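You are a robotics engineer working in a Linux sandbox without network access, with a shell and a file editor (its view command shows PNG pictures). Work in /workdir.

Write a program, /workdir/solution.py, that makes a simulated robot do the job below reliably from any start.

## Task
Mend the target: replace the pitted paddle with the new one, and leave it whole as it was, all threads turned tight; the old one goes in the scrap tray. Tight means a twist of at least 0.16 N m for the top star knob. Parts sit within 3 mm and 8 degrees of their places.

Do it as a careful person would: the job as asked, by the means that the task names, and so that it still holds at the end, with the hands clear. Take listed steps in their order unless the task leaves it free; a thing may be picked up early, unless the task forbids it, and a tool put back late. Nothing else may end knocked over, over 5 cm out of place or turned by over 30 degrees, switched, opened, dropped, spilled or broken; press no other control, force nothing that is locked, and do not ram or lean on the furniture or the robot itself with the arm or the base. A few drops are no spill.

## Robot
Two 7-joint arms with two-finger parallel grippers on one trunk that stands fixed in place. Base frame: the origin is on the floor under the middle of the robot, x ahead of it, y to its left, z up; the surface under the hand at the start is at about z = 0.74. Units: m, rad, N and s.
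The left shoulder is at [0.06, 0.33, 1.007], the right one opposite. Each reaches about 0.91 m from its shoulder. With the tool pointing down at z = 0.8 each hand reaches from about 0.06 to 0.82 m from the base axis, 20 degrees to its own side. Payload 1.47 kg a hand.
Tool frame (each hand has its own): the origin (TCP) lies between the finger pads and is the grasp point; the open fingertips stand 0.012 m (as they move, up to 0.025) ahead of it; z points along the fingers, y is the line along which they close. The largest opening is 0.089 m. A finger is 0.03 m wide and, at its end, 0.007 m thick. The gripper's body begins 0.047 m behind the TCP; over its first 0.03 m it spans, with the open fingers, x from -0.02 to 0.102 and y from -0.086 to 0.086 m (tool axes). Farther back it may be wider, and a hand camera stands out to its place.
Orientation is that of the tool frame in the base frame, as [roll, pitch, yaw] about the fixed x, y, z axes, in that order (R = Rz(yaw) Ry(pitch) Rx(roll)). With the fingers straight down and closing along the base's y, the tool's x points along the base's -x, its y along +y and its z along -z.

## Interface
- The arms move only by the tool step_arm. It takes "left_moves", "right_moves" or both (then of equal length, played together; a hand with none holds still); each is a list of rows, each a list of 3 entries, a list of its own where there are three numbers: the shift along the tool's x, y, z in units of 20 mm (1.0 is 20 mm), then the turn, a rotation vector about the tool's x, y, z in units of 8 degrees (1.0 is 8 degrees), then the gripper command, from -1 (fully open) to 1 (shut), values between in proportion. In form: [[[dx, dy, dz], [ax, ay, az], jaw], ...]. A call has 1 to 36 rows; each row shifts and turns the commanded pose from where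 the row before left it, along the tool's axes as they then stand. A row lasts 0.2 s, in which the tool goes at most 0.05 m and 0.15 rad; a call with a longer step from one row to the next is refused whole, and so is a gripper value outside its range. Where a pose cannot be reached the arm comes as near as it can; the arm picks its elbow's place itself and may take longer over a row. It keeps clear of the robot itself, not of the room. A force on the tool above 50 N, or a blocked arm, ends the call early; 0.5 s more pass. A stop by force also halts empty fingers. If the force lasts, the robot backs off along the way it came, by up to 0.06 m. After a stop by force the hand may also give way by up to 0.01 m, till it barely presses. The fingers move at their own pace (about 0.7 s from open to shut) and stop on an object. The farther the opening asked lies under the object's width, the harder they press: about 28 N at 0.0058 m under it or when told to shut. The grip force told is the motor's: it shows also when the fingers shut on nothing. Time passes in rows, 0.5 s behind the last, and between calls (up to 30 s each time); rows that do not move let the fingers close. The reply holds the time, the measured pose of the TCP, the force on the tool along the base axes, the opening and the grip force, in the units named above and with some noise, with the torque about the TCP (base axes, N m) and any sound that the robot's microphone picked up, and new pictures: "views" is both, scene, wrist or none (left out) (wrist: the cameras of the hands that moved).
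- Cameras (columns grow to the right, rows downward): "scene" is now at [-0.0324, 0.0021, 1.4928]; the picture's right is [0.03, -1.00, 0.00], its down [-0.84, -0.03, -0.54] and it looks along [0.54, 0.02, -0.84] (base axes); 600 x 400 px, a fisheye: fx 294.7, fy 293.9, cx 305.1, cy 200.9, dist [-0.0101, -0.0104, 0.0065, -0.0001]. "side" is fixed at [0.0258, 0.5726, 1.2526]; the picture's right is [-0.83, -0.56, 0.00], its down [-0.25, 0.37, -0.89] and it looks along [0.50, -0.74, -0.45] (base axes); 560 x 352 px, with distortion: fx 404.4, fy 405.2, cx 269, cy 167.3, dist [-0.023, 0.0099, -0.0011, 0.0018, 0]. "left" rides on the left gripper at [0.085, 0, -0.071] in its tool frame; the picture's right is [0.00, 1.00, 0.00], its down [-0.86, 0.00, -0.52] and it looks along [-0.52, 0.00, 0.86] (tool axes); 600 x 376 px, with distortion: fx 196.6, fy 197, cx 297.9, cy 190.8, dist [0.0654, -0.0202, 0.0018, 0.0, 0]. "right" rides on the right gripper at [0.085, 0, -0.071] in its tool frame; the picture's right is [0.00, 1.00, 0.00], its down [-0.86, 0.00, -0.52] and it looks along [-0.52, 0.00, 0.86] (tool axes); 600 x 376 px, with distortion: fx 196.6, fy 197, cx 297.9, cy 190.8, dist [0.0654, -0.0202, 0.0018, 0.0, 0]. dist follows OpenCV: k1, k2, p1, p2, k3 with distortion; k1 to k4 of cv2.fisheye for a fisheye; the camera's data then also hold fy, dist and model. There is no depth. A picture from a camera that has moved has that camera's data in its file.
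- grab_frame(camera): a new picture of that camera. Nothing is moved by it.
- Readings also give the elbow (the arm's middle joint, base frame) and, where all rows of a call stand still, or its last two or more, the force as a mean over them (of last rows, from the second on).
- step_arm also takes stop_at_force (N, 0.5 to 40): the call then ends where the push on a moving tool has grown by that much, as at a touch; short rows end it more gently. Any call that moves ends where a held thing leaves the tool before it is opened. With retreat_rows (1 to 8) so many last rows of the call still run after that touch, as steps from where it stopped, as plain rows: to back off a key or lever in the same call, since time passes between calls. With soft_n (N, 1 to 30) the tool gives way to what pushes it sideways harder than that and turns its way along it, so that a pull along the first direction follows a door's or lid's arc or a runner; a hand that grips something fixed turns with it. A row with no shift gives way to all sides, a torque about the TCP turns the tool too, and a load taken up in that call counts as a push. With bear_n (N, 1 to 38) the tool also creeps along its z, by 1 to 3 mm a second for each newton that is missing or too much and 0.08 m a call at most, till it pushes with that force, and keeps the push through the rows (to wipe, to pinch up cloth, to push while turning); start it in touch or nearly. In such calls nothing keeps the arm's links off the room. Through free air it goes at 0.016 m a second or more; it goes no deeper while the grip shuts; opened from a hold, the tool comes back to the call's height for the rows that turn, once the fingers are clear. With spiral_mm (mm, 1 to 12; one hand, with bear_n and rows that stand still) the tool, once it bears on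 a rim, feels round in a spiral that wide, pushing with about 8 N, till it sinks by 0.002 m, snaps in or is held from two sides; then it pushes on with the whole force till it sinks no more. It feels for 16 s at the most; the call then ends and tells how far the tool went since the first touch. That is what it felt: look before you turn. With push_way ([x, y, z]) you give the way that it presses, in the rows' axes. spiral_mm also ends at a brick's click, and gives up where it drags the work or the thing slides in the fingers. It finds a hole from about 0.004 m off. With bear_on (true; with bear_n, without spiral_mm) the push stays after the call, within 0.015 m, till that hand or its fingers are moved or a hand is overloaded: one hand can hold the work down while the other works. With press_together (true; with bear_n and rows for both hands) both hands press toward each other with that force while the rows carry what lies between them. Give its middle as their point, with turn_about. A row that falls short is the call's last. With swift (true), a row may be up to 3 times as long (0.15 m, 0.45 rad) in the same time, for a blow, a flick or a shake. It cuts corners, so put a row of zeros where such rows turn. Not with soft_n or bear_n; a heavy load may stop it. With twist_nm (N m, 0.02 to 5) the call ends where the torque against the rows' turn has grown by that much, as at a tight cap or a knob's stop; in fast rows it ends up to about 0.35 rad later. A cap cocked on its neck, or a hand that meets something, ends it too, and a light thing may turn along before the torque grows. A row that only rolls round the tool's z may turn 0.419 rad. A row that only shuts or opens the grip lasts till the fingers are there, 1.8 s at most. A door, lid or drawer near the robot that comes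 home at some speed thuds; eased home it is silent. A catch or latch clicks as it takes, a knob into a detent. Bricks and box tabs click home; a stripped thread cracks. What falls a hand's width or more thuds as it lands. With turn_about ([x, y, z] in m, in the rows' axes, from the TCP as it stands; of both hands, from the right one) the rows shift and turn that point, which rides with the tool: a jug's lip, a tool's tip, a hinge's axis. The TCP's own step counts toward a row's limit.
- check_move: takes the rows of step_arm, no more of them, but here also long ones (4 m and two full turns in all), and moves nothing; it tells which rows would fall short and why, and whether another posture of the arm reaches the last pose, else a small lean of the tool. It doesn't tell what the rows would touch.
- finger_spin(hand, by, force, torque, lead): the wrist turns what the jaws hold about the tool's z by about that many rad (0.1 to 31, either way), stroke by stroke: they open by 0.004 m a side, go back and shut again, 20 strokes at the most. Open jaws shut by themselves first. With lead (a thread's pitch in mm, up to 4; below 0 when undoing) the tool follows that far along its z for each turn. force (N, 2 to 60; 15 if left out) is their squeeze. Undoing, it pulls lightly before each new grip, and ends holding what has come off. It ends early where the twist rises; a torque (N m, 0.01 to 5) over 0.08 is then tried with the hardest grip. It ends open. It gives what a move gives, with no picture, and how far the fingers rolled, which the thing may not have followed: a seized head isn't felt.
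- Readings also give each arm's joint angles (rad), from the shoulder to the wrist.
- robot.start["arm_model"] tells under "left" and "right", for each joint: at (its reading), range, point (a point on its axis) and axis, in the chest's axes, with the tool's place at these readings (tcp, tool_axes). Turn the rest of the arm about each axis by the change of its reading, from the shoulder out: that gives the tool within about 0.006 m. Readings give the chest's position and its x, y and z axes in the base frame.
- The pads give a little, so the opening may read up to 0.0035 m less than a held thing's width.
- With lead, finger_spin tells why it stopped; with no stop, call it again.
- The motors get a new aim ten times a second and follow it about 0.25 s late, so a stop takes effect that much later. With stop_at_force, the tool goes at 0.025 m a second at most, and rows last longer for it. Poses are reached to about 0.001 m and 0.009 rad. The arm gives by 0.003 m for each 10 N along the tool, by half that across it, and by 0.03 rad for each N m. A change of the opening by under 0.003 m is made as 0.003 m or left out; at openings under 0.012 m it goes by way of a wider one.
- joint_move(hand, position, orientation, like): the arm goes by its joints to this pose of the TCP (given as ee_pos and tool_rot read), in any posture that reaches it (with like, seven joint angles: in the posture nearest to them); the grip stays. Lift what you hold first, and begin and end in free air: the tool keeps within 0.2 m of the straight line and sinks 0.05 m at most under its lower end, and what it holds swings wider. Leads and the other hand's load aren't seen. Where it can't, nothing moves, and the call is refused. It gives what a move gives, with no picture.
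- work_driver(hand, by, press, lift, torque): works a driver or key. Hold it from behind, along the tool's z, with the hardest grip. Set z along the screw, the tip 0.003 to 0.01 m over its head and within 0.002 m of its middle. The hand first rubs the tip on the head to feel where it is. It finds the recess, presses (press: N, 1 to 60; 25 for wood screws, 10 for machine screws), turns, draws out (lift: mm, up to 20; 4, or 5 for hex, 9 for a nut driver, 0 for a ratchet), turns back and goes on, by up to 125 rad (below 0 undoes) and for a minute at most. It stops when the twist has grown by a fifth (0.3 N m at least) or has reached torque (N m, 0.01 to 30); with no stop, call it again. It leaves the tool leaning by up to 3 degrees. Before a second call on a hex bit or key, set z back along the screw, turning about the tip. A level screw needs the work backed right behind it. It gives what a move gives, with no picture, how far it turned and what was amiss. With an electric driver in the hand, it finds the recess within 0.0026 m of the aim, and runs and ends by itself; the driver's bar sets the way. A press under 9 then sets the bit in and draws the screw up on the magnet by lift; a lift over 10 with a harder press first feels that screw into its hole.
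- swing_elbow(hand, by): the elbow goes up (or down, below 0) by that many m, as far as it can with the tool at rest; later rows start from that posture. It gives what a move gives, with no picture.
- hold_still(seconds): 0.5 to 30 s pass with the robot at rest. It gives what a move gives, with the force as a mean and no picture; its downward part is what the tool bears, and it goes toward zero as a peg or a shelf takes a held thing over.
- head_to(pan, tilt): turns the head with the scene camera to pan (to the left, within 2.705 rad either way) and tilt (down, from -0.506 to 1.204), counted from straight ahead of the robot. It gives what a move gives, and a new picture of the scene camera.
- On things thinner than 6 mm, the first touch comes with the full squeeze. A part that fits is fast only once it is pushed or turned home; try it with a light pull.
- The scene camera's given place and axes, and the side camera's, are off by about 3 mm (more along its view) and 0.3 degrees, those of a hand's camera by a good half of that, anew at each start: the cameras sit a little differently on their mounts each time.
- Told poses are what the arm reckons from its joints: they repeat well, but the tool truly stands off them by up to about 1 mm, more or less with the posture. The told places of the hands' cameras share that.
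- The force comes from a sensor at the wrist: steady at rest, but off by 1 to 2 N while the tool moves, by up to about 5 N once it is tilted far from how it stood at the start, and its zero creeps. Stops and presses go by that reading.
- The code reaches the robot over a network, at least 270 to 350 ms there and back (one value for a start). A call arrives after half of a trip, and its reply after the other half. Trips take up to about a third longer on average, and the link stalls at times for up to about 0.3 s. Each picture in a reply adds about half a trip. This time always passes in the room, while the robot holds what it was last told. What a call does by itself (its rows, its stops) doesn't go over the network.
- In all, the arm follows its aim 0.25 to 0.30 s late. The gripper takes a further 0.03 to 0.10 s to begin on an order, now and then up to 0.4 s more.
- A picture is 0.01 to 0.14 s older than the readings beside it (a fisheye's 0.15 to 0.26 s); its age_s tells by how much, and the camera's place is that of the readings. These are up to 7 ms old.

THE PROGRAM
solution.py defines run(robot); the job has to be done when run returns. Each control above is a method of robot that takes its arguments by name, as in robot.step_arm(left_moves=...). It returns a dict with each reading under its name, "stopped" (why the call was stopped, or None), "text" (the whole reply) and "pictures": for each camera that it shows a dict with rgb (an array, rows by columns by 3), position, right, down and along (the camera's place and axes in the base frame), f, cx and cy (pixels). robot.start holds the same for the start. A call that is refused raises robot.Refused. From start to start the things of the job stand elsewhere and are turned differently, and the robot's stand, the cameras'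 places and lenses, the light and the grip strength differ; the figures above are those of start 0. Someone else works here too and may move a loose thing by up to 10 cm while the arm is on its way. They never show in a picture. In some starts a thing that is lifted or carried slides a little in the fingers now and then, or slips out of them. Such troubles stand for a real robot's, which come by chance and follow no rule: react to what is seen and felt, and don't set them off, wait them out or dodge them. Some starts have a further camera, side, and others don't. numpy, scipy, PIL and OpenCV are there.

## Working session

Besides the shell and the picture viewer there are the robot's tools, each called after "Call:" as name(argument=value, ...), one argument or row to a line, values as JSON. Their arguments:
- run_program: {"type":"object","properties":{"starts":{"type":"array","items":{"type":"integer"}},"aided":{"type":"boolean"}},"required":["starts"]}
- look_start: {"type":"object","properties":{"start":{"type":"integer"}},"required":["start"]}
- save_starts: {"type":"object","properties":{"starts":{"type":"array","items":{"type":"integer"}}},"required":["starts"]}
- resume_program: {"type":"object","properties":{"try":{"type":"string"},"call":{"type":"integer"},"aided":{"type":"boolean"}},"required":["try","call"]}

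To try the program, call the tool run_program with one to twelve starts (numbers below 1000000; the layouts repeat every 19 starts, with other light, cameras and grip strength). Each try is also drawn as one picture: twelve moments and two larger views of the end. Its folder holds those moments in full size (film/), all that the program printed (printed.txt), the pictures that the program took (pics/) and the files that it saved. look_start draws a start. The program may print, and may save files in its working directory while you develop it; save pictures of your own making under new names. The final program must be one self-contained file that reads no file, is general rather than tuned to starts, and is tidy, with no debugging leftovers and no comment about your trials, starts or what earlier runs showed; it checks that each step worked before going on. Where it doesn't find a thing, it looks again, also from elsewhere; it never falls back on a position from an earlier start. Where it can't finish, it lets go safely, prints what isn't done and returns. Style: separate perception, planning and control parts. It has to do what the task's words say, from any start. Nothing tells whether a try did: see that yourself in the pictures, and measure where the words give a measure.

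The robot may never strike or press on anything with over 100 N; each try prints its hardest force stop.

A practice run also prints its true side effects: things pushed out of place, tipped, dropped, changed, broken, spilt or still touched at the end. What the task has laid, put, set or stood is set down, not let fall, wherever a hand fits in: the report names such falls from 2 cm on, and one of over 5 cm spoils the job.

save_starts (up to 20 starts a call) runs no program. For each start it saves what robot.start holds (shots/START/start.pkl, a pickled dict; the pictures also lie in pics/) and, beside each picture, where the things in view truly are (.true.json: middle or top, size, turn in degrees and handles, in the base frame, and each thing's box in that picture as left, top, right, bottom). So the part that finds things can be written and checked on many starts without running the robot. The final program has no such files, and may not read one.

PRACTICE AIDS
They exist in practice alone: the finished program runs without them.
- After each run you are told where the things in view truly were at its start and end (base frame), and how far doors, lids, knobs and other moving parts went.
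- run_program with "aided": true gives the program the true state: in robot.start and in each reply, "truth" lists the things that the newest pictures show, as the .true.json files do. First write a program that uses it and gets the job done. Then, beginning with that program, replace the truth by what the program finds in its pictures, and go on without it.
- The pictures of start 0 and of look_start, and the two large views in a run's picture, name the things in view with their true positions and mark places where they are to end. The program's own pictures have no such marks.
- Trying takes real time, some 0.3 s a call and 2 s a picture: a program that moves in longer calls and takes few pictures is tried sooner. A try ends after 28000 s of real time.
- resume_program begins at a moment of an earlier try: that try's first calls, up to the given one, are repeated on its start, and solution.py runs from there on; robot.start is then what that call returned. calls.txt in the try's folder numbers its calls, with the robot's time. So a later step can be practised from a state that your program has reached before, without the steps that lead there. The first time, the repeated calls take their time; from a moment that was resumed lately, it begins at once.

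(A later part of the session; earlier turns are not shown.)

```bash
cd /workdir; cat src/35_fit.py src/40_search.py src/45_scene.py
```

```text
# ============================================================================
# Perception: shapes fitted to the edges in the pictures
# ============================================================================

# For each tint, the mix of red, green, blue and linear brightness in which it stands out from what is around it.
CONTRAST = {"orange": (1, -1, 0, 0), "red": (1, -1, 0, 0), "yellow": (0.3, 0.7, -1, 0), "brass": (0.7, 0.3, -1, 0),
            "wood": (1, 0, -1, 0), "black": (0, 0, 0, -1), "bore": (0, 0, 0, -1),
            "steel": (0.33, 0.34, 0.33, 0), "white": (0.33, 0.34, 0.33, 0)}
AGAINST = {(tint, "red"): (0, 1, -1, 0) for tint in ("orange", "yellow", "brass")}
EITHER_WAY = ("steel", "white")
NUDGES = np.array([1e-4] * 3 + [0.02] * 3)


class Edges:
    """The visible outline of one body in one view, and where the picture shows it."""

    def __init__(self, view, body, others, span):
        eye, pixel = view.eye, 1.0 / view.focal[0]
        local, outward, tint = body.shape.outline(carry(inv(body.pose), eye), 2.0 * pixel)
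        points, outward = carry(body.pose, local), outward @ body.pose[:3, :3].T
        distance = np.linalg.norm(points - eye, axis=1)
        step = outward * (distance * pixel)[:, None]
        keep = view.inside(view.project(points), span + 2)
        tint, points, distance, step = (a[keep] for a in (tint, points, distance, step))
        bodies = [body] + others + view.hands
        _, inner = first_hit(bodies, eye, points - 0.3 * step)
        behind, outer = first_hit(bodies, eye, points + 1.2 * step)
        front, _ = first_hit(bodies, eye, points)
        keep = (inner == tint) & (outer != tint) & (behind > distance - 0.004) & (front > distance - 0.004)
        keep &= (tint != "black") | (outer != "hand")
        self.points, self.tint, step = points[keep], tint[keep], step[keep]
        self.mix = np.array([AGAINST.get(pair, CONTRAST[pair[0]]) for pair in zip(self.tint, outer[keep])])
        pixels = view.project(self.points)
        along = view.project(self.points + np.cross(step, unit(self.points - eye))) - pixels
        self.normal = unit(along[:, ::-1] * (1, -1))
        self.normal *= np.sign(np.sum(self.normal * (view.project(self.points + step) - pixels), 1))[:, None]
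        self.view, self.pixels, self.span = view, pixels, span
        self.offset, self.strength = self.search() if len(pixels) else (np.zeros(0), np.zeros(0))

    def search(self):
        """The nearest clear edge along each normal, and how strong it is."""
        at = np.arange(-np.ceil(self.span) - 1.0, np.ceil(self.span) + 1.01, 0.5)
        line = self.pixels[:, None] + at[:, None] * self.normal[:, None]
        side = (self.normal[:, ::-1] * (1, -1))[:, None]
        colours = sum(sample(self.view.smooth, line + k * side) for k in (-0.8, 0.0, 0.8)) / 3
        profile = np.einsum("nkc,nc->nk", colours, self.mix)
        slope, at = profile[:, :-2] - profile[:, 2:], at[2:-2]
        slope = np.where(np.isin(self.tint, EITHER_WAY)[:, None], np.abs(slope), slope)
        left, middle, right = slope[:, :-2], slope[:, 1:-1], slope[:, 2:]
        peaks = np.where((middle >= left) & (middle > right), middle, 0.0)
        best = np.argmax(peaks * np.exp(-0.5 * (at / (0.7 * self.span)) ** 2), 1)
        rows = np.arange(len(best))
        a, b, c = left[rows, best], middle[rows, best], right[rows, best]
        fine = np.clip(0.25 * (a - c) / np.minimum(a - 2 * b + c, -1e-6), -0.25, 0.25)
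        return at[best] + fine, np.maximum(peaks[rows, best], 0.0)

    @property
    def trust(self):
        return np.where(np.isin(self.tint, EITHER_WAY), 0.25, 1.0)

    @property
    def weight(self):
        clear = self.strength ** 2 / (self.strength ** 2 + 6.0 ** 2)
        return self.trust * clear / (1 + (self.offset / max(0.35 * self.span, 0.5)) ** 2)

    def slopes(self, frame):
        """How the outline's pixels move along their normals as the body moves along and about a frame's axes."""
        moved = [carry(frame @ twist(nudge) @ inv(frame), self.points) for nudge in np.diag(NUDGES)]
        return np.sum((self.view.project(np.array(moved)) - self.pixels) * self.normal, 2).T / NUDGES


class Guess(Body):
    """A body whose pose is uncertain by so many millimetres and degrees, along and about the given axes."""

    def __init__(self, shape, pose, spread, axes=np.eye(4)):
        super().__init__(shape, pose)
        self.first, self.frame = pose, axes.copy()
        self.frame[:3, 3] = pose[:3, 3]
        self.spread = np.array(spread, float) * [1e-3, 1e-3, 1e-3, 1, 1, 1]
        self.moved = np.zeros(6)

    def move(self, step):
        self.moved += step
        self.pose = self.frame @ twist(self.moved) @ inv(self.frame) @ self.first


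def fit(views, guesses, others=(), spans=(6, 4, 3, 2, 1.5, 1.5), mount=None):
    """Moves the guesses till their outlines lie on the views' edges.

    With mount, a guess of the camera's place on its hand, the views' cameras are moved along with it."""
    unknowns = list(guesses) + ([mount] if mount else [])
    stiffness = np.concatenate([guess.spread for guess in unknowns]) ** -2.0
    for span in spans:
        matrix, pull = np.diag(stiffness), -stiffness * np.concatenate([guess.moved for guess in unknowns])
        for view in views:
            for index, guess in enumerate(guesses):
                edges = Edges(view, guess, [g for g in guesses if g is not guess] + list(others), span)
                slopes = np.zeros((len(edges.offset), len(stiffness)))
                frame = shift(*guess.place - guess.frame[:3, 3]) @ guess.frame
                slopes[:, 6 * index:6 * index + 6] = edges.slopes(frame)
                if mount:
                    slopes[:, -6:] = -edges.slopes(view.pose)
                matrix += slopes.T @ (slopes * edges.weight[:, None])
                pull += slopes.T @ (edges.offset * edges.weight)
        for guess, step in zip(unknowns, np.linalg.solve(matrix, pull).reshape(-1, 6)):
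            guess.move(step)
        for view in views if mount else ():
            view.pose = view.told @ mount.pose


def agreement(views, body, others=()):
    """The share of a body's visible outline that lies on clear edges in the views, and how long that outline is."""
    edges = [Edges(view, body, list(others), 2.5) for view in views]
    matched = sum(e.trust @ (ramp(e.strength, 1.5, 4.0) * ramp(np.abs(e.offset), 1.8, 0.9)) for e in edges)
    length = sum(e.trust.sum() for e in edges)
    return matched / max(length, 8.0), length


def colour_match(views, body, mark, others):
    """How much of a body's coloured mark, where it is in sight, has its colour in the views."""
    tint, shades = mark.tints[0], []
    points = carry(body.pose, np.vstack([p.middle + 0.7 * (p.skin(mark.radius / 6) - p.middle) for p in mark.prisms]))
    for view in views:
        pixels = view.project(points)
        own, seen = first_hit([body], view.eye, points)
        front, _ = first_hit(list(others) + view.hands, view.eye, points)
        shades += sample(view.likeness(tint), pixels[view.inside(pixels) & (seen == tint) & (own < front)]).tolist()
    return np.mean(shades) if shades else 0.0


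# ============================================================================
# Perception: the search for things on the table
# ============================================================================

WORK_AREA = (0.12, 0.86), (-0.72, 0.40)


class Plan:
    """A grid over a part of the table, onto which the views are projected."""

    def __init__(self, views, known, area=WORK_AREA, cell=0.003):
        self.views, self.cell = views, cell
        self.clear = [view.clear_of(known) for view in views]
        self.corner = np.array([area[0][0], area[1][0]])
        self.grid = np.dstack(np.meshgrid(*(np.arange(*span, cell) for span in area), indexing="ij"))

    def at(self, height):
        return np.dstack([self.grid, np.full(self.grid.shape[:2], height)])

    def layers(self, tint, heights):
        """For each height, how well all the views that see a cell agree that it is of that tint."""
        images = [np.dstack([view.likeness(tint), clear]) for view, clear in zip(self.views, self.clear)]
        result = {}
        for height in heights:
            points = self.at(height)
            total, count = 0.0, 0.0
            for view, image in zip(self.views, images):
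                likeness, clear = np.moveaxis(sample(image, view.project(points)), 2, 0)
                total, count = total + clear * np.log(0.08 + 0.92 * likeness), count + clear
            needed = min(len(self.views), 2) - 0.5
            result[height] = np.where(count > needed, np.exp(total / np.maximum(count, 0.5)), 0.08).astype(np.float32)
        return result

    def depth(self, region):
        """For each cell, how far it lies within a region; outside it this is negative."""
        if not region.any():
            return np.full(region.shape, -1.0)
        return (ndimage.distance_transform_edt(region) - ndimage.distance_transform_edt(~region)) * self.cell

    def footprint(self, bodies):
        """The cells that lie under the bodies."""
        covered = np.zeros(self.grid.shape[:2], np.uint8)
        for body in bodies:
            cells = np.column_stack(self.cells(carry(body.pose, body.shape.corners))[::-1])
            cv2.fillConvexPoly(covered, cv2.convexHull(cells.astype(np.int32)), 1)
        return covered > 0

    def cells(self, points):
        cells = np.round((np.asarray(points)[..., :2] - self.corner) / self.cell).astype(int)
        return tuple(np.moveaxis(np.clip(cells, 0, np.array(self.grid.shape[:2]) - 1), -1, 0))

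    def search(self, marks, rests, period, count):
        """The likeliest poses, best first, of a thing that lies in one of its rests; marks are its coloured parts."""
        probes = [[probe for mark in marks for probe in self.probes(mark, rest)] for rest in rests]
        border = int(max(np.abs(point[:2]).max() for each in probes for _, point, _ in each) * 1.5 / self.cell) + 1
        layers = {}
        for tint in {tint for tint, _, _ in probes[0]}:
            heights = {point[2] for each in probes for other, point, _ in each if other == tint}
            layers[tint] = {h: np.pad(layer, border, "edge") for h, layer in self.layers(tint, heights).items()}
        rows, columns = self.grid.shape[:2]
        found = []
        for rest, each in zip(rests, probes):
            for yaw in np.arange(0, period, 10):
                score, spin = np.zeros((rows, columns), np.float32), turn(Z, yaw)[:2, :2]
                for tint, point, weight in each:
                    i, j = np.round(spin @ point[:2] / self.cell).astype(int) + border
                    score += weight * layers[tint][point[2]][i:i + rows, j:j + columns]
                for _ in range(2):
                    i, j = np.unravel_index(score.argmax(), score.shape)
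                    found.append((score[i, j] / len(marks), level(*self.grid[i, j], 0, yaw) @ rest))
                    score[max(i - border, 0):i + border, max(j - border, 0):j + border] = 0
        poses = []
        for score, pose in sorted(found, key=lambda entry: -entry[0]):
            gaps = np.array([gap(pose, other) for other in poses]).reshape(-1, 2)
            crowded = np.sum(gaps[:, 0] < border * self.cell) >= count - 2
            if score > 0.1 and len(poses) < count and not crowded and not np.all(gaps < (0.02, 25), 1).any():
                poses.append(pose)
        return poses

    @staticmethod
    def probes(mark, rest):
        """Tint, place and weight of points within a mark, which count for it, and beside it, which count against."""
        spacing = mark.shape.radius / 8
        within = np.vstack([p.middle + 0.9 * (p.skin(spacing) - p.middle) for p in mark.shape.prisms])
        within = carry(rest @ mark.pose, within)
        ring = (0.004 + 0.9 * spacing) * np.array([turn(Z, a)[:3, 0] for a in range(0, 360, 45)])
        beside = (within[:, None] + ring).reshape(-1, 3)
        apart, _ = KDTree(within[:, :2]).query(beside[:, :2])
        beside = beside[apart > 0.85 * np.linalg.norm(ring[0])]
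        probes = []
        for points, weight in ((within, 1.0), (beside, -0.7)):
            points = points[np.random.default_rng(0).permutation(len(points))[:max(50, int(1200 * mark.shape.radius))]]
            points[:, 2] = np.round(points[:, 2] / 0.005) * 0.005
            probes += [(mark.shape.tints[0], point, weight / len(points)) for point in points]
        return probes


class Clutter(Plan):
    """The low things without a model that stand round a place: where no view shows the table behind."""

    HEIGHT, shape = 0.02, None

    def __init__(self, views, known, middle):
        super().__init__(views, known, [(value - 0.1, value + 0.1) for value in middle[:2]], 0.001)
        images = [np.dstack([view.likeness("table") * clear, clear]) for view, clear in zip(views, self.clear)]
        covered = True
        for share in (0.1, 0.75):
            points = self.at(TABLE + share * self.HEIGHT)
            seen = np.max([sample(image, view.project(points)) for view, image in zip(views, images)], 0)
            covered &= (seen[..., 0] < 0.3) & (seen[..., 1] > 0.5)
        covered = ndimage.binary_opening(covered, iterations=3)
        self.room = -self.depth(ndimage.binary_fill_holes(ndimage.binary_closing(covered, np.ones((9, 9)))))

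    def distance(self, points):
        return np.maximum(self.room[self.cells(points)], points[:, 2] - TABLE - self.HEIGHT)


class Backdrop:
    """The large things without a model that stand behind the work; they are taken to rise steeply from their feet."""

    SLOPE, LEAST, shape = 1.4, 0.04, None

    def __init__(self, plan, covered):
        self.plan = plan
        self.heights = TABLE + self.SLOPE * (plan.depth(plan.depth(covered) > self.LEAST) + self.LEAST)

    def height(self, points):
        return self.heights[self.plan.cells(points)]

    def distance(self, points):
        return (points[:, 2] - self.height(points)) / np.hypot(1, self.SLOPE)


# ============================================================================
# Perception: what is believed about the scene
# ============================================================================

FURNITURE = ("stand", "block", "tray")
BELIEVED = 0.55
STAND_SPREAD, MOUNT_SPREAD = (5, 5, 0.3, 0.05, 0.05, 3), (1.5, 1.5, 2, 0.2, 0.2, 0.2)


class Scene:
    """Where the things are, which parts are on the post, and where the table is bare."""

    def __init__(self):
        self.things, self.stack = {}, list(AS_FOUND)
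        self.mount = np.eye(4)
        self.plan, self.bare, self.backdrop = None, None, None

    def pose(self, name):
        return self.things[name].pose

    def besides(self, *names):
        return [body for name, body in self.things.items() if name not in names]

    def seat(self, name):
        return self.pose("stand") @ SEATS[name]

    def post(self, height):
        """The point on the post's axis at a height over the table."""
        return carry(self.pose("stand"), (0, 0, height))

    def on_axis(self, pose):
        return np.linalg.norm(pose[:2, 3] - self.post(0)[:2]) < 0.005

    def riders(self, stand):
        """The parts on the post, as they would be with the stand at that pose."""
        if "stand" not in self.things:
            return {part: Body(KINDS[part].shape, stand @ SEATS[part]) for part in self.stack}
        moved = stand @ inv(self.pose("stand"))
        return {part: Body(KINDS[part].shape, moved @ self.pose(part)) for part in self.stack}

    def put(self, name, pose):
        """Records a thing's pose; what is on the post goes with the stand."""
        if name == "stand":
            self.things.update(self.riders(pose))
        elif name not in FURNITURE:
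            if KINDS[name].reversible and tilt(pose) > 90:
                pose = pose @ turn(X, 180)
            self.stack = [part for part in self.stack if part != name]
            if self.on_axis(pose) and 0.04 < pose[2, 3] - TABLE < POST_TOP + KNOB_HALF and tilt(pose) < 15:
                self.stack.append(name)
        self.things[name] = Body(KINDS[name].shape, pose)

    def around(self, name, pose):
        """The other things, as they would stand if this one were at that pose."""
        if name != "stand":
            return self.besides(name)
        return self.besides(name, *self.stack) + list(self.riders(pose).values())

    def refine(self, name, pose, views, reach=1.0):
        """A pose fitted to the views from a first guess, and how well it agrees with them."""
        if name in FURNITURE:
            spread = (4 * reach, 4 * reach, 0.2, 0.05, 0.05, 4 * reach)
        elif self.on_axis(pose):
            pose = level(*self.post(pose[2, 3] - TABLE), heading(pose))
            spread = (0.7, 0.7, 2 * reach, 2, 2, 5 * reach)
        else:
            spread = np.array([3, 3, 2, 3, 3, 5]) * reach
        spans = (8, 6, 4, 3, 2, 1.5, 1.5) if reach > 1 else (4, 3, 2, 1.5, 1.5)
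        results = []
        for phase in (0, 20, 40) if name == "knob" else (0,):
            guess = Guess(KINDS[name].shape, pose @ turn(Z, phase), spread)
            fit(views, [guess], self.around(name, pose), spans)
            results.append((guess.pose, self.support(name, guess.pose, views, expected=reach <= 1)))
        return max(results, key=lambda result: result[1])

    def support(self, name, pose, views, expected):
        """From 0 to 1, how well the views bear out a thing at a pose, by its outline and its colour.

        Glare can hide the colour, so a good outline is enough where the thing is expected."""
        kind, others = KINDS[name], self.around(name, pose)
        body = Body(kind.shape, pose)
        share = agreement(views, body, others)[0]
        if name != "knob":
            share *= max(ramp(colour_match(views, body, kind.mark, others), 0.1, 0.45), 0.68 * expected)
        if name in FURNITURE or self.on_axis(pose):
            return share
        buried, afloat = self.height(body.place[None]) < 0.0045, self.height(carry(pose, kind.shape.corners)) > 0.004
        return 0.0 if buried else 0.8 * share if afloat else share

    def height(self, points):
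        """The least distance of some points from the table and from what stands on it."""
        solids = [self.things[name] for name in FURNITURE if name in self.things]
        return np.min([points[:, 2] - TABLE] + [solid.distance(points) for solid in solids])

    def confirm(self, name, views):
        """Whether the views show a thing near where it is believed to be; if so, its pose is brought up to date."""
        for reach in (1.0, 2.5):
            pose, share = self.refine(name, self.pose(name), views, reach)
            if share > BELIEVED + 0.05 * (reach > 1):
                self.put(name, pose)
                return True
        return False

    def has_left(self, name, view):
        """Whether a view shows clearly that a thing is no longer where it was."""
        _, length = agreement([view], self.things[name], self.besides(name))
        return length > 60 and self.refine(name, self.pose(name), [view])[1] < 0.45

    def candidates(self, name, views, area=WORK_AREA):
        """Poses at which the views' colours suggest the thing to be."""
        kind, riders = KINDS[name], self.stack if name == "stand" else []
        marks = [Body(kind.mark, np.eye(4))]
        marks += [Body(KINDS[part].mark, SEATS[part]) for part in riders if KINDS[part].mark.tints[0] in HUES]
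        bases = [base for base in FURNITURE if KINDS[base].mark.tints[0] != kind.mark.tints[0]]
        plan = Plan(views, self.besides(name, *bases, *riders), area)
        if name in FURNITURE or is_paddle(name):
            return plan.search(marks, kind.rests, kind.period, 6)
        return [pose for rest in kind.rests for pose in plan.search(marks, [rest], kind.period, 4)]

    def choose(self, name, poses, views):
        """Takes the pose that fits the views best, if it fits well."""
        pose, share = self.best_of(name, poses, views)
        if share <= BELIEVED + 0.1:
            return False
        if name == "stand":
            pose = max((pose, pose @ turn(Z, 180)), key=lambda stand: self.riders_seen(stand, views))
        else:
            pose, _ = max((pose, share), self.best_of(name, self.lookalikes(name, pose), views), key=lambda r: r[1])
        self.put(name, pose)
        return True

    def best_of(self, name, poses, views):
        return max((self.refine(name, pose, views, 2.5) for pose in poses), key=lambda r: r[1], default=(None, 0.0))

    def lookalikes(self, name, pose):
        """Other poses in the same place that are easily taken for this one."""
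        kind = KINDS[name]
        if name in FURNITURE:
            return [pose @ turn(Z, 90 if name == "tray" else 180)]
        if self.on_axis(pose):
            return []
        if is_paddle(name):
            return [level(*carry(pose, (hub + slide, 0, 0))[:2], 0, heading(pose) + about) @ rest
                    for about, hub in ((0, 0.0), (180, DISC_AT + DISC_RADIUS))
                    for slide in np.linspace(-0.03, 0.03, 5) for rest in kind.rests[:2]]
        return [level(*pose[:2, 3], pose[2, 3] - rest[2, 3], yaw) @ rest for rest in kind.rests
                for yaw in (range(0, kind.period, 30) if 45 < tilt(rest) < 135 else (0,))]

    def update_block(self, place, views):
        """Brings the peg block up to date, unless it is known to stand well away from a place."""
        block = self.things.get("block")
        if block is None or block.distance(place[None])[0] < 0.05 and not self.confirm("block", views):
            self.choose("block", self.candidates("block", views), views)

    def riders_seen(self, stand, views):
        """How well the views bear out the paddles on a stand at that pose; this tells its front from its back."""
        riders = self.riders(stand)
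        guesses = [Guess(body.shape, body.pose, (1, 1, 1, 1, 2, 3)) for name, body in riders.items() if is_paddle(name)]
        fit(views, guesses, spans=(3, 2))
        return sum(agreement(views, guess, [g for g in guesses if g is not guess])[0] for guess in guesses)

    def find_stand(self, views):
        """Finds the stand while the camera's place on the hand is still uncertain, by fitting both."""
        pose, _ = self.best_of("stand", self.candidates("stand", views), views)
        if pose is None:
            return False
        stand = Guess(KINDS["stand"].shape, pose, STAND_SPREAD)
        fit(views, [stand], self.around("stand", pose), mount=Guess(None, self.mount, MOUNT_SPREAD))
        return self.choose("stand", [stand.pose], views)

    def calibrate(self, views):
        """Fits the stand and its parts together with the camera's place on the hand, from views all round them."""
        stand = Guess(KINDS["stand"].shape, self.pose("stand"), STAND_SPREAD)
        parts = {name: Guess(KINDS[name].shape, self.pose(name), (4, 4, 1, 1, 2, 4)) for name in self.stack}
        mount = Guess(None, self.mount, MOUNT_SPREAD)
        fit(views, [stand, *parts.values()], self.besides("stand", *parts), (8, 6, 4, 3, 2, 1.5, 1.5), mount)
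        if agreement(views, stand, parts.values())[0] < 0.8:
            return False
        self.mount = mount.pose
        self.put("stand", stand.pose)
        for name, part in parts.items():
            self.put(name, part.pose)
        return True

    def grip_on(self, name, view, tool, grip):
        """A held part's pose in the tool's frame, fitted from how it lay there before; None if it isn't seen there."""
        results = []
        for pitch, sunk in ((0, 0), (0, 0.004), (10, 0), (-10, 0), (20, 0.003), (-20, 0.003)):
            start = tool @ shift(*grip[:3, 3] + sunk * Z) @ turn(Y, pitch) @ shift(*-grip[:3, 3]) @ grip
            for phase in (0, 20, 40) if name == "knob" else (0,):
                guess = Guess(KINDS[name].shape, start @ turn(Z, phase), (2, 0.6, 3, 0.5, 3, 3), tool)
                fit([view], [guess], self.besides(name), (5, 4, 3, 2, 1.5, 1.5))
                share = agreement([view], guess, self.besides(name))[0]
                results.append((share - 0.003 * abs(pitch) - 10 * sunk, inv(tool) @ guess.pose))
            share, best = max(results, key=lambda result: result[0])
            if share > 0.75:
                break
        return best if share > 0.45 else None

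    def map_table(self, views):
        """Finds the bare table: what has its colour and joins up with the part in front of the target."""
        self.plan = plan = Plan(views, self.besides("block", "tray"))
        plain = plan.layers("table", [TABLE])[TABLE] > 0.45
        known = plan.depth(plan.footprint(self.besides())) > -0.015
        behind = plan.grid[..., 0] > self.post(0)[0]
        patches, _ = ndimage.label(plan.depth(plain | known) > 0.012)
        self.bare = plain & (plan.depth(np.isin(patches, patches[~behind]) & (patches > 0)) > -0.018)
        self.backdrop = Backdrop(plan, behind & ~self.bare & ~known)

    def mark_clutter(self, view, held):
        """Strikes from the bare table what one more view shows to be covered."""
        pixels = view.project(self.plan.at(TABLE))
        covered = view.clear_of(self.besides("block", "tray") + [held]) * (1 - view.likeness("table"))
        self.bare &= ~ndimage.binary_opening(sample(covered, pixels) > 0.7, iterations=2)
```

```bash
cd /workdir; cat src/50_planning.py src/60_control.py
```

```text
# ============================================================================
# Planning: grasps, and places to put things
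# ============================================================================

SHOULDER, SHOULDER_HEIGHT = np.array([0.06, -0.33]), 1.007
WRIST_BACK, WRIST_ASIDE, ARM_SPAN = 0.247, 0.076, (0.112, 0.642)
REACH, NEAR_EDGE = 0.70, 0.34
TRAVEL = TABLE + POST_TOP + 0.073
ROOM, LOW_CARRY, FIRM_DEPTH = 0.024, 0.055, 0.01
LEAN_BACK, LEAN_AHEAD = 30, 50
OPENINGS = (0.018, 0), (0.009, 1.5)


def pointing_down(place, yaw):
    return level(*place, yaw) @ DOWN


def bearing(place):
    """The compass direction of a place from the right shoulder."""
    return np.degrees(np.arctan2(*(np.asarray(place)[:2] - SHOULDER)[::-1]))


def tool_yaw(tool):
    return heading(tool @ turn(Z, 90)) - 90


def wrist_yaw(tool):
    """The tool's yaw, counted so that it lies within the turn that the right wrist can make at that place."""
    middle = bearing(tool[:3, 3]) - 175
    return middle + wrap(tool_yaw(tool) - middle)


def within_reach(place):
    """The nearest place that the right hand reaches with ease."""
    out = np.array([max(place[0], 0.22), place[1]]) - SHOULDER
    return np.r_[SHOULDER + unit(out) * np.clip(np.linalg.norm(out), 0.22, REACH - 0.04), place[2]]


def overhead(tool):
    """The pose straight above this one at which the hand clears everything."""
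    return shift(z=max(TRAVEL - tool[2, 3], 0)) @ tool


def reaches(tool):
    """Whether the right arm can come down to a pose, judged by how far its wrist would be from its shoulder."""
    drawn_back = tool @ shift(z=-0.06)
    for pose in (tool, drawn_back, overhead(tool), overhead(drawn_back)):
        x, y, z = carry(inv(pose), (*SHOULDER, SHOULDER_HEIGHT))
        if not ARM_SPAN[0] < np.hypot(np.hypot(x, y) - WRIST_ASIDE, z + WRIST_BACK) < ARM_SPAN[1]:
            return False
    return True


def clearance(tool, opening, obstacles, table=True):
    """The least distance of the hand from the obstacles and the table."""
    points, hand = carry(tool, hand_skin(round(opening, 3))), Body(hand_shape(round(opening, 3)), tool)
    distances = [points[:, 2].min() - TABLE] * table + [body.distance(points).min() for body in obstacles]
    peaks = [body.peak for body in obstacles if body.shape]
    return min(distances + hand.distance(np.reshape(peaks, (-1, 3))).tolist(), default=np.inf)


def clutter_under(scene, tool, opening):
    """How much of the hand would come low over things that have no model, from 0 to 1."""
    points = carry(tool, hand_skin(round(opening, 3)))
    points = points[points[:, 2] < TABLE + 0.11]
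    unknown = ~scene.bare[scene.plan.cells(points)]
    for body in scene.things.values():
        unknown &= body.distance(points * (1, 1, 0) + (0, 0, TABLE + 0.005)) > 0.015
    weights = np.where(points[:, 2] < TABLE + 0.022, 10.0, 1.0)
    return unknown @ weights / max(weights.sum(), 1.0)


class Grasp:
    """The tool's pose in a part's frame, the part's width there, the opening to come with, and the pads' overlap.

    A makeshift grasp will do to carry the part, but not to put it on the post."""

    def __init__(self, local, girth, opening, depth, cost, makeshift=False):
        self.local, self.girth, self.opening, self.depth, self.cost = local, girth, opening, depth, cost
        self.makeshift = makeshift

    def fits(self, width):
        """Whether fingers that have shut to this width have the part between them."""
        least = min(self.girth / 2, 0.008) if self.makeshift else self.girth - 0.005
        return least < width < self.girth + 0.004

    def likeness(self, other):
        """From 0 to 1, how nearly the fingers come down in the same places."""
        distance, angle = gap(self.local, other.local)
        return np.exp(-(distance + abs(self.opening - other.opening) / 2) / 0.004 - min(angle, 180 - angle) / 15)


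def grasp_family(frame, half, girth, turns, offsets):
    """Grasps from the top of a frame in the part: at several turns, offsets along the pads, depths and openings."""
    depths = ((half + 0.003, 0), (0.011, 1.5), (0.0078, 4), (0.005, 6))
    for (yaw, cost), offset, (depth, shallow), (spare, tight) in itertools.product(turns, offsets, depths, OPENINGS):
        local = frame @ turn(Z, yaw) @ shift(offset, 0, half - depth + tip_reach(girth)) @ DOWN
        yield Grasp(local, girth, girth + spare, depth, cost + 300 * abs(offset) + shallow + tight)


def lowest_tips(kind, pose, lean):
    """The height for the fingertips that just clears what a part lies on, with the hand leaning by so much."""
    ground = max(TABLE, carry(pose, kind.shape.corners)[:, 2].min() - 0.0015)
    return ground + 0.0015 + 0.015 * np.sin(np.radians(abs(lean)))


def righting_grasps(kind, pose):
    """Grasps of a fallen round part, with the hand leaning back so that it can raise the part by leaning ahead."""
    if tilt(pose) > 135:
        yaws, girth, offset = heading(pose) + 30 + np.arange(0, 360, 60), 0.9 * kind.girth, 0.006
    else:
        top = heading(pose @ turn(Y, -90))
        yaws, girth, offset = (top, top + 180) if kind.reversible else (top,), kind.girth, 0.002 * kind.reversible
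    for yaw, lean, (spare, tight) in itertools.product(yaws, (LEAN_BACK, LEAN_BACK / 2, 0), OPENINGS):
        spot = level(*pose[:2, 3], lowest_tips(kind, pose, lean), yaw)
        tips = spot @ shift(-offset) @ turn(Y, lean) @ turn(Z, 180) @ DOWN
        cost = tight + 0.2 * (LEAN_BACK - lean)
        yield Grasp(inv(pose) @ tips @ shift(z=-tip_reach(girth)), girth, girth + spare, FIRM_DEPTH, cost)


def makeshift_grasps(name, pose):
    """Grasps that bring a part out of a tight or far place: anywhere along it, off its middle, or leaning."""
    kind = KINDS[name]
    skin = carry(pose, np.vstack([prism.skin(0.002) for prism in kind.shape.prisms]))
    turns, offsets = range(0, 360, 180 if is_paddle(name) else 15), (0, -0.006, 0.006, -0.011, 0.011)
    for point, yaw, offset, lean in itertools.product(extent(name), turns, offsets, (0, -LEAN_BACK, LEAN_BACK)):
        spot = level(*carry(pose, point)[:2], lowest_tips(kind, pose, lean), heading(pose) + yaw)
        tips = spot @ shift(offset) @ turn(Y, lean) @ DOWN
        x, y, z = carry(inv(tips), skin).T
        between = y[(np.abs(x) < 0.014) & (z < -0.002)]
        if len(between) > 20:
            girth = np.ptp(between)
            local = inv(pose) @ tips @ shift(0, between.min() + girth / 2, -tip_reach(girth))
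            cost = 20 * point[0] + 300 * abs(offset) + 0.05 * abs(lean) + 150 * girth * (not is_paddle(name))
            for spare, tight in OPENINGS:
                yield Grasp(local, girth, girth + spare, FIRM_DEPTH, cost + tight, makeshift=True)


def grasps_for(name, pose, on_post):
    kind = KINDS[name]
    if not is_paddle(name) and tilt(pose) > 45:
        return righting_grasps(kind, pose)
    offsets = (0.0,) if on_post or name == "knob" else (0.0, -0.004, 0.004, -0.008, 0.008)
    if not is_paddle(name):
        return grasp_family(np.eye(4), kind.half, kind.girth, [(yaw, 0) for yaw in range(0, 360, 15)], offsets)
    if tilt(pose) < 45:
        askew = (0,) if on_post else (0, -10, 10, -20, 20)
        turns = [(side + yaw, cost + 0.08 * abs(yaw)) for side, cost in ((180, 0), (0, 2)) for yaw in askew]
        return grasp_family(np.eye(4), kind.half, kind.girth, turns, offsets)
    frame = turn(X, -90 if pose[2, 1] > 0 else 90)
    return grasp_family(frame, HUB_RADIUS, 2 * HUB_HALF, [(180, 0), (0, 1)], offsets)


def grip_frame(scene, name):
    """A part's pose as grasps take it: on the post it is upright on the axis, and a round part stands level."""
    pose = scene.pose(name)
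    if name in scene.stack:
        return level(*scene.post(pose[2, 3] - TABLE), heading(pose))
    if not is_paddle(name) and tilt(pose) < 20:
        return level(*pose[:3, 3], heading(pose))
    return pose


def choose_grasp(scene, name, yaw, clutter, failed):
    """The best grasp that the hand has room for, unlike those that failed, or None; yaw is the hand's turn so far."""
    pose = grip_frame(scene, name)
    if name in scene.stack:
        return cheapest(scene, name, list(grasps_for(name, pose, True)), yaw, [], failed)
    families = grasps_for(name, pose, False), makeshift_grasps(name, pose)
    for family in families if len(failed) < 3 else reversed(families):
        grasps = [grasp for grasp in family if reaches(pose @ grasp.local)]
        best = cheapest(scene, name, grasps, yaw, [scene.backdrop, *clutter], failed)
        if best:
            return best
    return None


def cheapest(scene, name, grasps, yaw, unmodelled, failed):
    pose, obstacles = grip_frame(scene, name), scene.besides(name)
    for grasp in grasps:
        grasp.cost += abs(wrist_yaw(pose @ grasp.local) - yaw) / 400 + 6 * sum(map(grasp.likeness, failed))
    best, least = None, np.inf
    for grasp in sorted(grasps, key=lambda g: g.cost):
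        if grasp.cost >= least:
            break
        tool = pose @ grasp.local
        rises = (0.0,) if tilt(tool) > 168 else np.arange(0.0, 0.16, 0.02)
        room = min(clearance(shift(z=rise) @ tool, grasp.opening, obstacles) - 0.05 * rise for rise in rises)
        cost = grasp.cost + 1500 * max(0.0035 - room, 0) + 20 * clutter_under(scene, tool, grasp.opening)
        cost += 1500 * max(0.002 - clearance(tool, grasp.opening, unmodelled, table=False), 0)
        if room > 0.0008 and cost < least:
            best, least = grasp, cost
    return best


def elbow_room(scene, name):
    """For each cell of the table, the distance to the nearest thing other than the named one."""
    return scene.plan.depth(scene.bare & ~scene.plan.footprint(scene.besides(name)))


def extent(name):
    """Points along a part that need room round them."""
    return [(x, 0, 0) for x in ((0, DISC_AT / 2, DISC_AT + 0.01) if is_paddle(name) else (0,))]


def needs_righting(name, grip):
    """Whether a round part is held otherwise than from its top."""
    return not is_paddle(name) and tilt(grip) < 150


def uprightness(kind, pose):
    return abs(pose[2, 2]) if kind.reversible else pose[2, 2]


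def resting(name, grip):
    """The pose on the table that suits a held part: one that rights it, else one that keeps the hand most upright."""
    kind = KINDS[name]
    if needs_righting(name, grip):
        plumb, leaning = (turn(Y, -lean) @ turn(Z, 180) @ DOWN for lean in (0, LEAN_AHEAD))
        tool = leaning if uprightness(kind, leaning @ grip) > uprightness(kind, plumb @ grip) + 0.2 else plumb
        pose = tool @ grip
        lowest = min(carry(pose, kind.shape.corners)[:, 2].min(), carry(tool, hand_skin(kind.girth))[:, 2].min())
        return shift(*-pose[:2, 3], TABLE - lowest) @ pose
    rests = kind.rests[:2] if is_paddle(name) else kind.rests[:1]
    flips = (0, 180) if kind.reversible else (0,)
    return max((rest @ turn(X, flip) for rest in rests for flip in flips), key=lambda pose: tilt(pose @ inv(grip)))


def choose_spot(scene, name, grip, opening, yaw):
    """A free place near the stand to set a held part down: the part's pose there, or None."""
    room, rest = elbow_room(scene, name), resting(name, grip)
    places = scene.plan.grid[::4, ::4].reshape(-1, 2)
    out = np.linalg.norm(places - SHOULDER, axis=1)
    places = places[(room[scene.plan.cells(places)] > ROOM) & (out > 0.24) & (out < REACH - 0.03)]
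    options = []
    for turned in range(0, 360, 30):
        pose = turn(Z, turned) @ rest
        free = np.min([room[scene.plan.cells(places + spot[:2])] for spot in carry(pose, extent(name))], 0)
        from_post = places - scene.post(0)[:2]
        cost = np.linalg.norm(from_post, axis=1) - 6 * np.minimum(free, 0.05)
        cost += 0.7 * np.maximum(from_post[:, 0], 0) + 2 * np.maximum(NEAR_EDGE - places[:, 0], 0)
        cost += abs(wrist_yaw(shift(*scene.post(0)) @ pose @ inv(grip)) - yaw) / 3000
        if needs_righting(name, grip):
            cost += 0.5 * np.abs(unit(places - SHOULDER) @ (pose @ inv(grip))[:2, 2] - 0.2)
        options += [(cost[i], shift(*places[i]) @ pose) for i in np.flatnonzero(free > ROOM)]
    for _, pose in sorted(options, key=lambda option: option[0]):
        tool = pose @ inv(grip)
        if (reaches(tool) and clearance(tool, opening, [scene.backdrop, *scene.besides(name)], table=False) > 0.015
                and clutter_under(scene, tool, opening) < 0.15):
            return pose
    return None


def short_carry(scene, name, tool, opening):
    """The shortest shift, made low over the table, that gives a gripped part room all round; or None."""
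    room, points = elbow_room(scene, name), carry(scene.pose(name), extent(name))
    obstacles = [scene.backdrop, *scene.besides(name)]
    for step in sorted(np.mgrid[-0.2:0.2:0.01, -0.2:0.2:0.01, 0:1].reshape(3, -1).T, key=np.linalg.norm):
        if room[scene.plan.cells(points + step)].min() > ROOM + 0.01 and all(
                clearance(shift(*share * step + LOW_CARRY * Z) @ tool, opening, obstacles) > 0.005
                for share in np.linspace(0, 1, 6)):
            return shift(*step)
    return None


def spot_is_free(scene, name, pose):
    return elbow_room(scene, name)[scene.plan.cells(carry(pose, extent(name)))].min() > ROOM - 0.006


def spot_in_tray(scene, name, grip):
    """A pose in the middle of the tray, turned so that the hand need not reach far."""
    middle = scene.things["tray"].place
    pose = level(*middle[:2], TRAY_FLOOR, bearing(middle)) @ resting(name, grip)
    return shift(*-pose[:2, :3] @ KINDS[name].shape.middle) @ pose


# ============================================================================
# Control: one arm
# ============================================================================

class Setback(Exception):
    """A step went wrong in a way that another attempt may mend."""


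class Arm:
    """Moves one hand. The aim is the pose last commanded, from which the next rows start."""

    STRIDE, SWING, ROLL = 0.045, 8.2, 23.5
    UNITS = np.array([0.02] * 3 + [8.0] * 3)
    GRAIN = np.array([0.0001] * 3 + [0.01] * 3)

    def __init__(self, robot, side):
        self.robot, self.side = robot, side
        self.read(robot.start)
        self.aim, self.opening, self.strayed = self.pose, OPEN, False
        self.lens = inv(self.pose) @ camera_pose(robot.start["pictures"][side])

    def read(self, reply):
        self.pose = shift(*reply[self.side + "_ee_pos"])
        self.pose[:3, :3] = Rotation.from_euler("xyz", reply[self.side + "_tool_rot"]).as_matrix()
        self.width = reply[self.side + "_grip_width"]
        self.force = np.array(reply[self.side + "_contact_force"])
        self.torque = reply[self.side + "_ft_torque"][2]
        self.wrist = np.degrees(reply[self.side + "_joint angles"][6])
        self.stopped = reply.get("stopped") or ""

    @property
    def place(self):
        return self.pose[:3, 3]

    @property
    def body(self):
        return Body(hand_shape(round(self.width, 3)), self.pose)

    @property
    def yaw(self):
        """The right tool's yaw, counted through the turn that its wrist has made."""
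        rough = bearing(self.place) - 175 - self.wrist
        return rough + wrap(tool_yaw(self.aim) - rough)

    def follow(self, poses, openings=None, **options):
        """Goes through the poses, one row each; tells whether the arm stopped short.

        The robot takes a row to the nearest grain, so what is left over is carried into the next row."""
        openings = openings or [self.opening] * len(poses)
        for first in range(0, len(poses), 36):
            start, end, rows = self.aim, self.aim, []
            for pose, opening in zip(poses[first:first + 36], openings[first:]):
                step = np.round(untwist(inv(end) @ pose) / self.GRAIN) * self.GRAIN
                end = end @ twist(step)
                jaw = float(np.clip(1 - 2 * opening / OPEN, -1, 1))
                rows.append((step / self.UNITS).reshape(2, 3).tolist() + [jaw])
            self.read(self.robot.step_arm(**{self.side + "_moves": rows}, **options))
            self.aim, self.opening = end, opening
            if "row's line" in self.stopped:
                way = self.aim[:3, 3] - start[:3, 3]
                self.aim = blend(start, self.aim, (self.place - start[:3, 3]) @ way / max(way @ way, 1e-12))
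            elif self.stopped or "spiral_mm" in options:
                self.aim = self.pose
            elif "bear_n" in options:
                self.aim = shift(z=self.place[2] - self.aim[2, 3] - 0.0003 * options["bear_n"]) @ self.aim
            if "left the tool" in self.stopped:
                raise Setback("the part slipped out of the fingers")
            if self.stopped:
                return True
        return False

    def line(self, start, end, stride=STRIDE):
        distance, angle = gap(start, end)
        count = max(int(np.ceil(max(distance / stride, angle / self.SWING))), 1)
        return [blend(start, end, (i + 1) / count) for i in range(count)]

    def run(self, poses, openings=None):
        """Goes through the poses in free air, and makes up for a small miss."""
        stopped = self.follow(poses, openings)
        if not stopped and 0.0035 < gap(self.pose, poses[-1])[0] < 0.015:
            self.aim = self.pose
            stopped = self.follow(self.line(self.aim, poses[-1]))
        if stopped or gap(self.pose, poses[-1])[0] > 0.006 or gap(self.pose, poses[-1])[1] > 3:
            self.aim, self.strayed = self.pose, True
            raise Setback(f"the {self.side} arm did not get where it was sent")

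    def move(self, target, stride=STRIDE):
        self.run(self.line(self.aim, target, stride))

    def travel(self, target, opening=None):
        """Rises above everything, then crosses to the target, turning the way that the wrist allows."""
        start = overhead(self.aim)
        poses = self.line(self.aim, start) + [start] if gap(start, self.aim)[0] > 0.003 else []
        rising = len(poses)
        first, last = self.yaw, wrist_yaw(target)
        leans = spun(start, -first), spun(target, -last)
        distance, angle = gap(*leans)
        count = max(int(np.ceil(max(distance / self.STRIDE, (angle + abs(last - first)) / self.SWING))), 1)
        for share in np.arange(1, count + 1) / count:
            poses.append(spun(blend(*leans, share), first + share * (last - first)))
        self.run(poses, [self.opening] * rising + [self.opening if opening is None else opening] * count)

    def feel(self, target, force, stride=0.005):
        """Goes slowly toward the target; tells whether it met something on the way."""
        return self.follow(self.line(self.aim, target, stride), stop_at_force=force)

    def rise(self, height, forces):
        """Feels its way straight up to a height, pulling with each force in turn; tells whether it came free."""
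        target = shift(z=height - self.aim[2, 3]) @ self.aim
        return any(not self.feel(target, force) for force in forces)

    def trimmed(self, target):
        """A target moved sideways by as much as the hand now falls short of its aim."""
        return shift(*self.aim[:2, 3] - self.place[:2]) @ target

    def grip(self, opening):
        self.follow([self.aim], [opening])

    @property
    def pinches(self):
        """Whether the shut fingers have a paddle's disc between them."""
        return PLATE_HALF < self.width < 4 * PLATE_HALF

    def seek_hole(self, force, millimetres):
        """Bears down, feels round for the way on, and pushes as far as it goes."""
        self.follow([self.aim] * 5, bear_n=force, spiral_mm=millimetres, push_way=(self.aim[:3, :3].T @ -Z).tolist())

    @staticmethod
    def arc(start, degrees, step, lead=0.0):
        """Poses that turn on the spot about the vertical, sinking by lead in each clockwise turn."""
        angles = np.linspace(0, degrees, max(int(np.ceil(abs(degrees) / step)), 1) + 1)[1:]
        return [shift(z=lead * angle / 360) @ spun(start, angle) for angle in angles]

    def reposture(self, target, like):
        """Goes by the joints, in the posture nearest to the given one."""
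        orientation, self.strayed = Rotation.from_matrix(target[:3, :3]).as_euler("xyz"), False
        self.read(self.robot.joint_move(hand=self.side, position=target[:3, 3].tolist(),
                                        orientation=orientation.tolist(), like=like))
        self.aim = target if gap(self.pose, target)[0] < 0.003 else self.pose

    def picture(self):
        """A picture from the hand's camera, whose place also tells where the hand has come to rest."""
        picture = self.robot.grab_frame(camera=self.side)["pictures"][self.side]
        self.pose = camera_pose(picture) @ inv(self.lens)
        return picture
```

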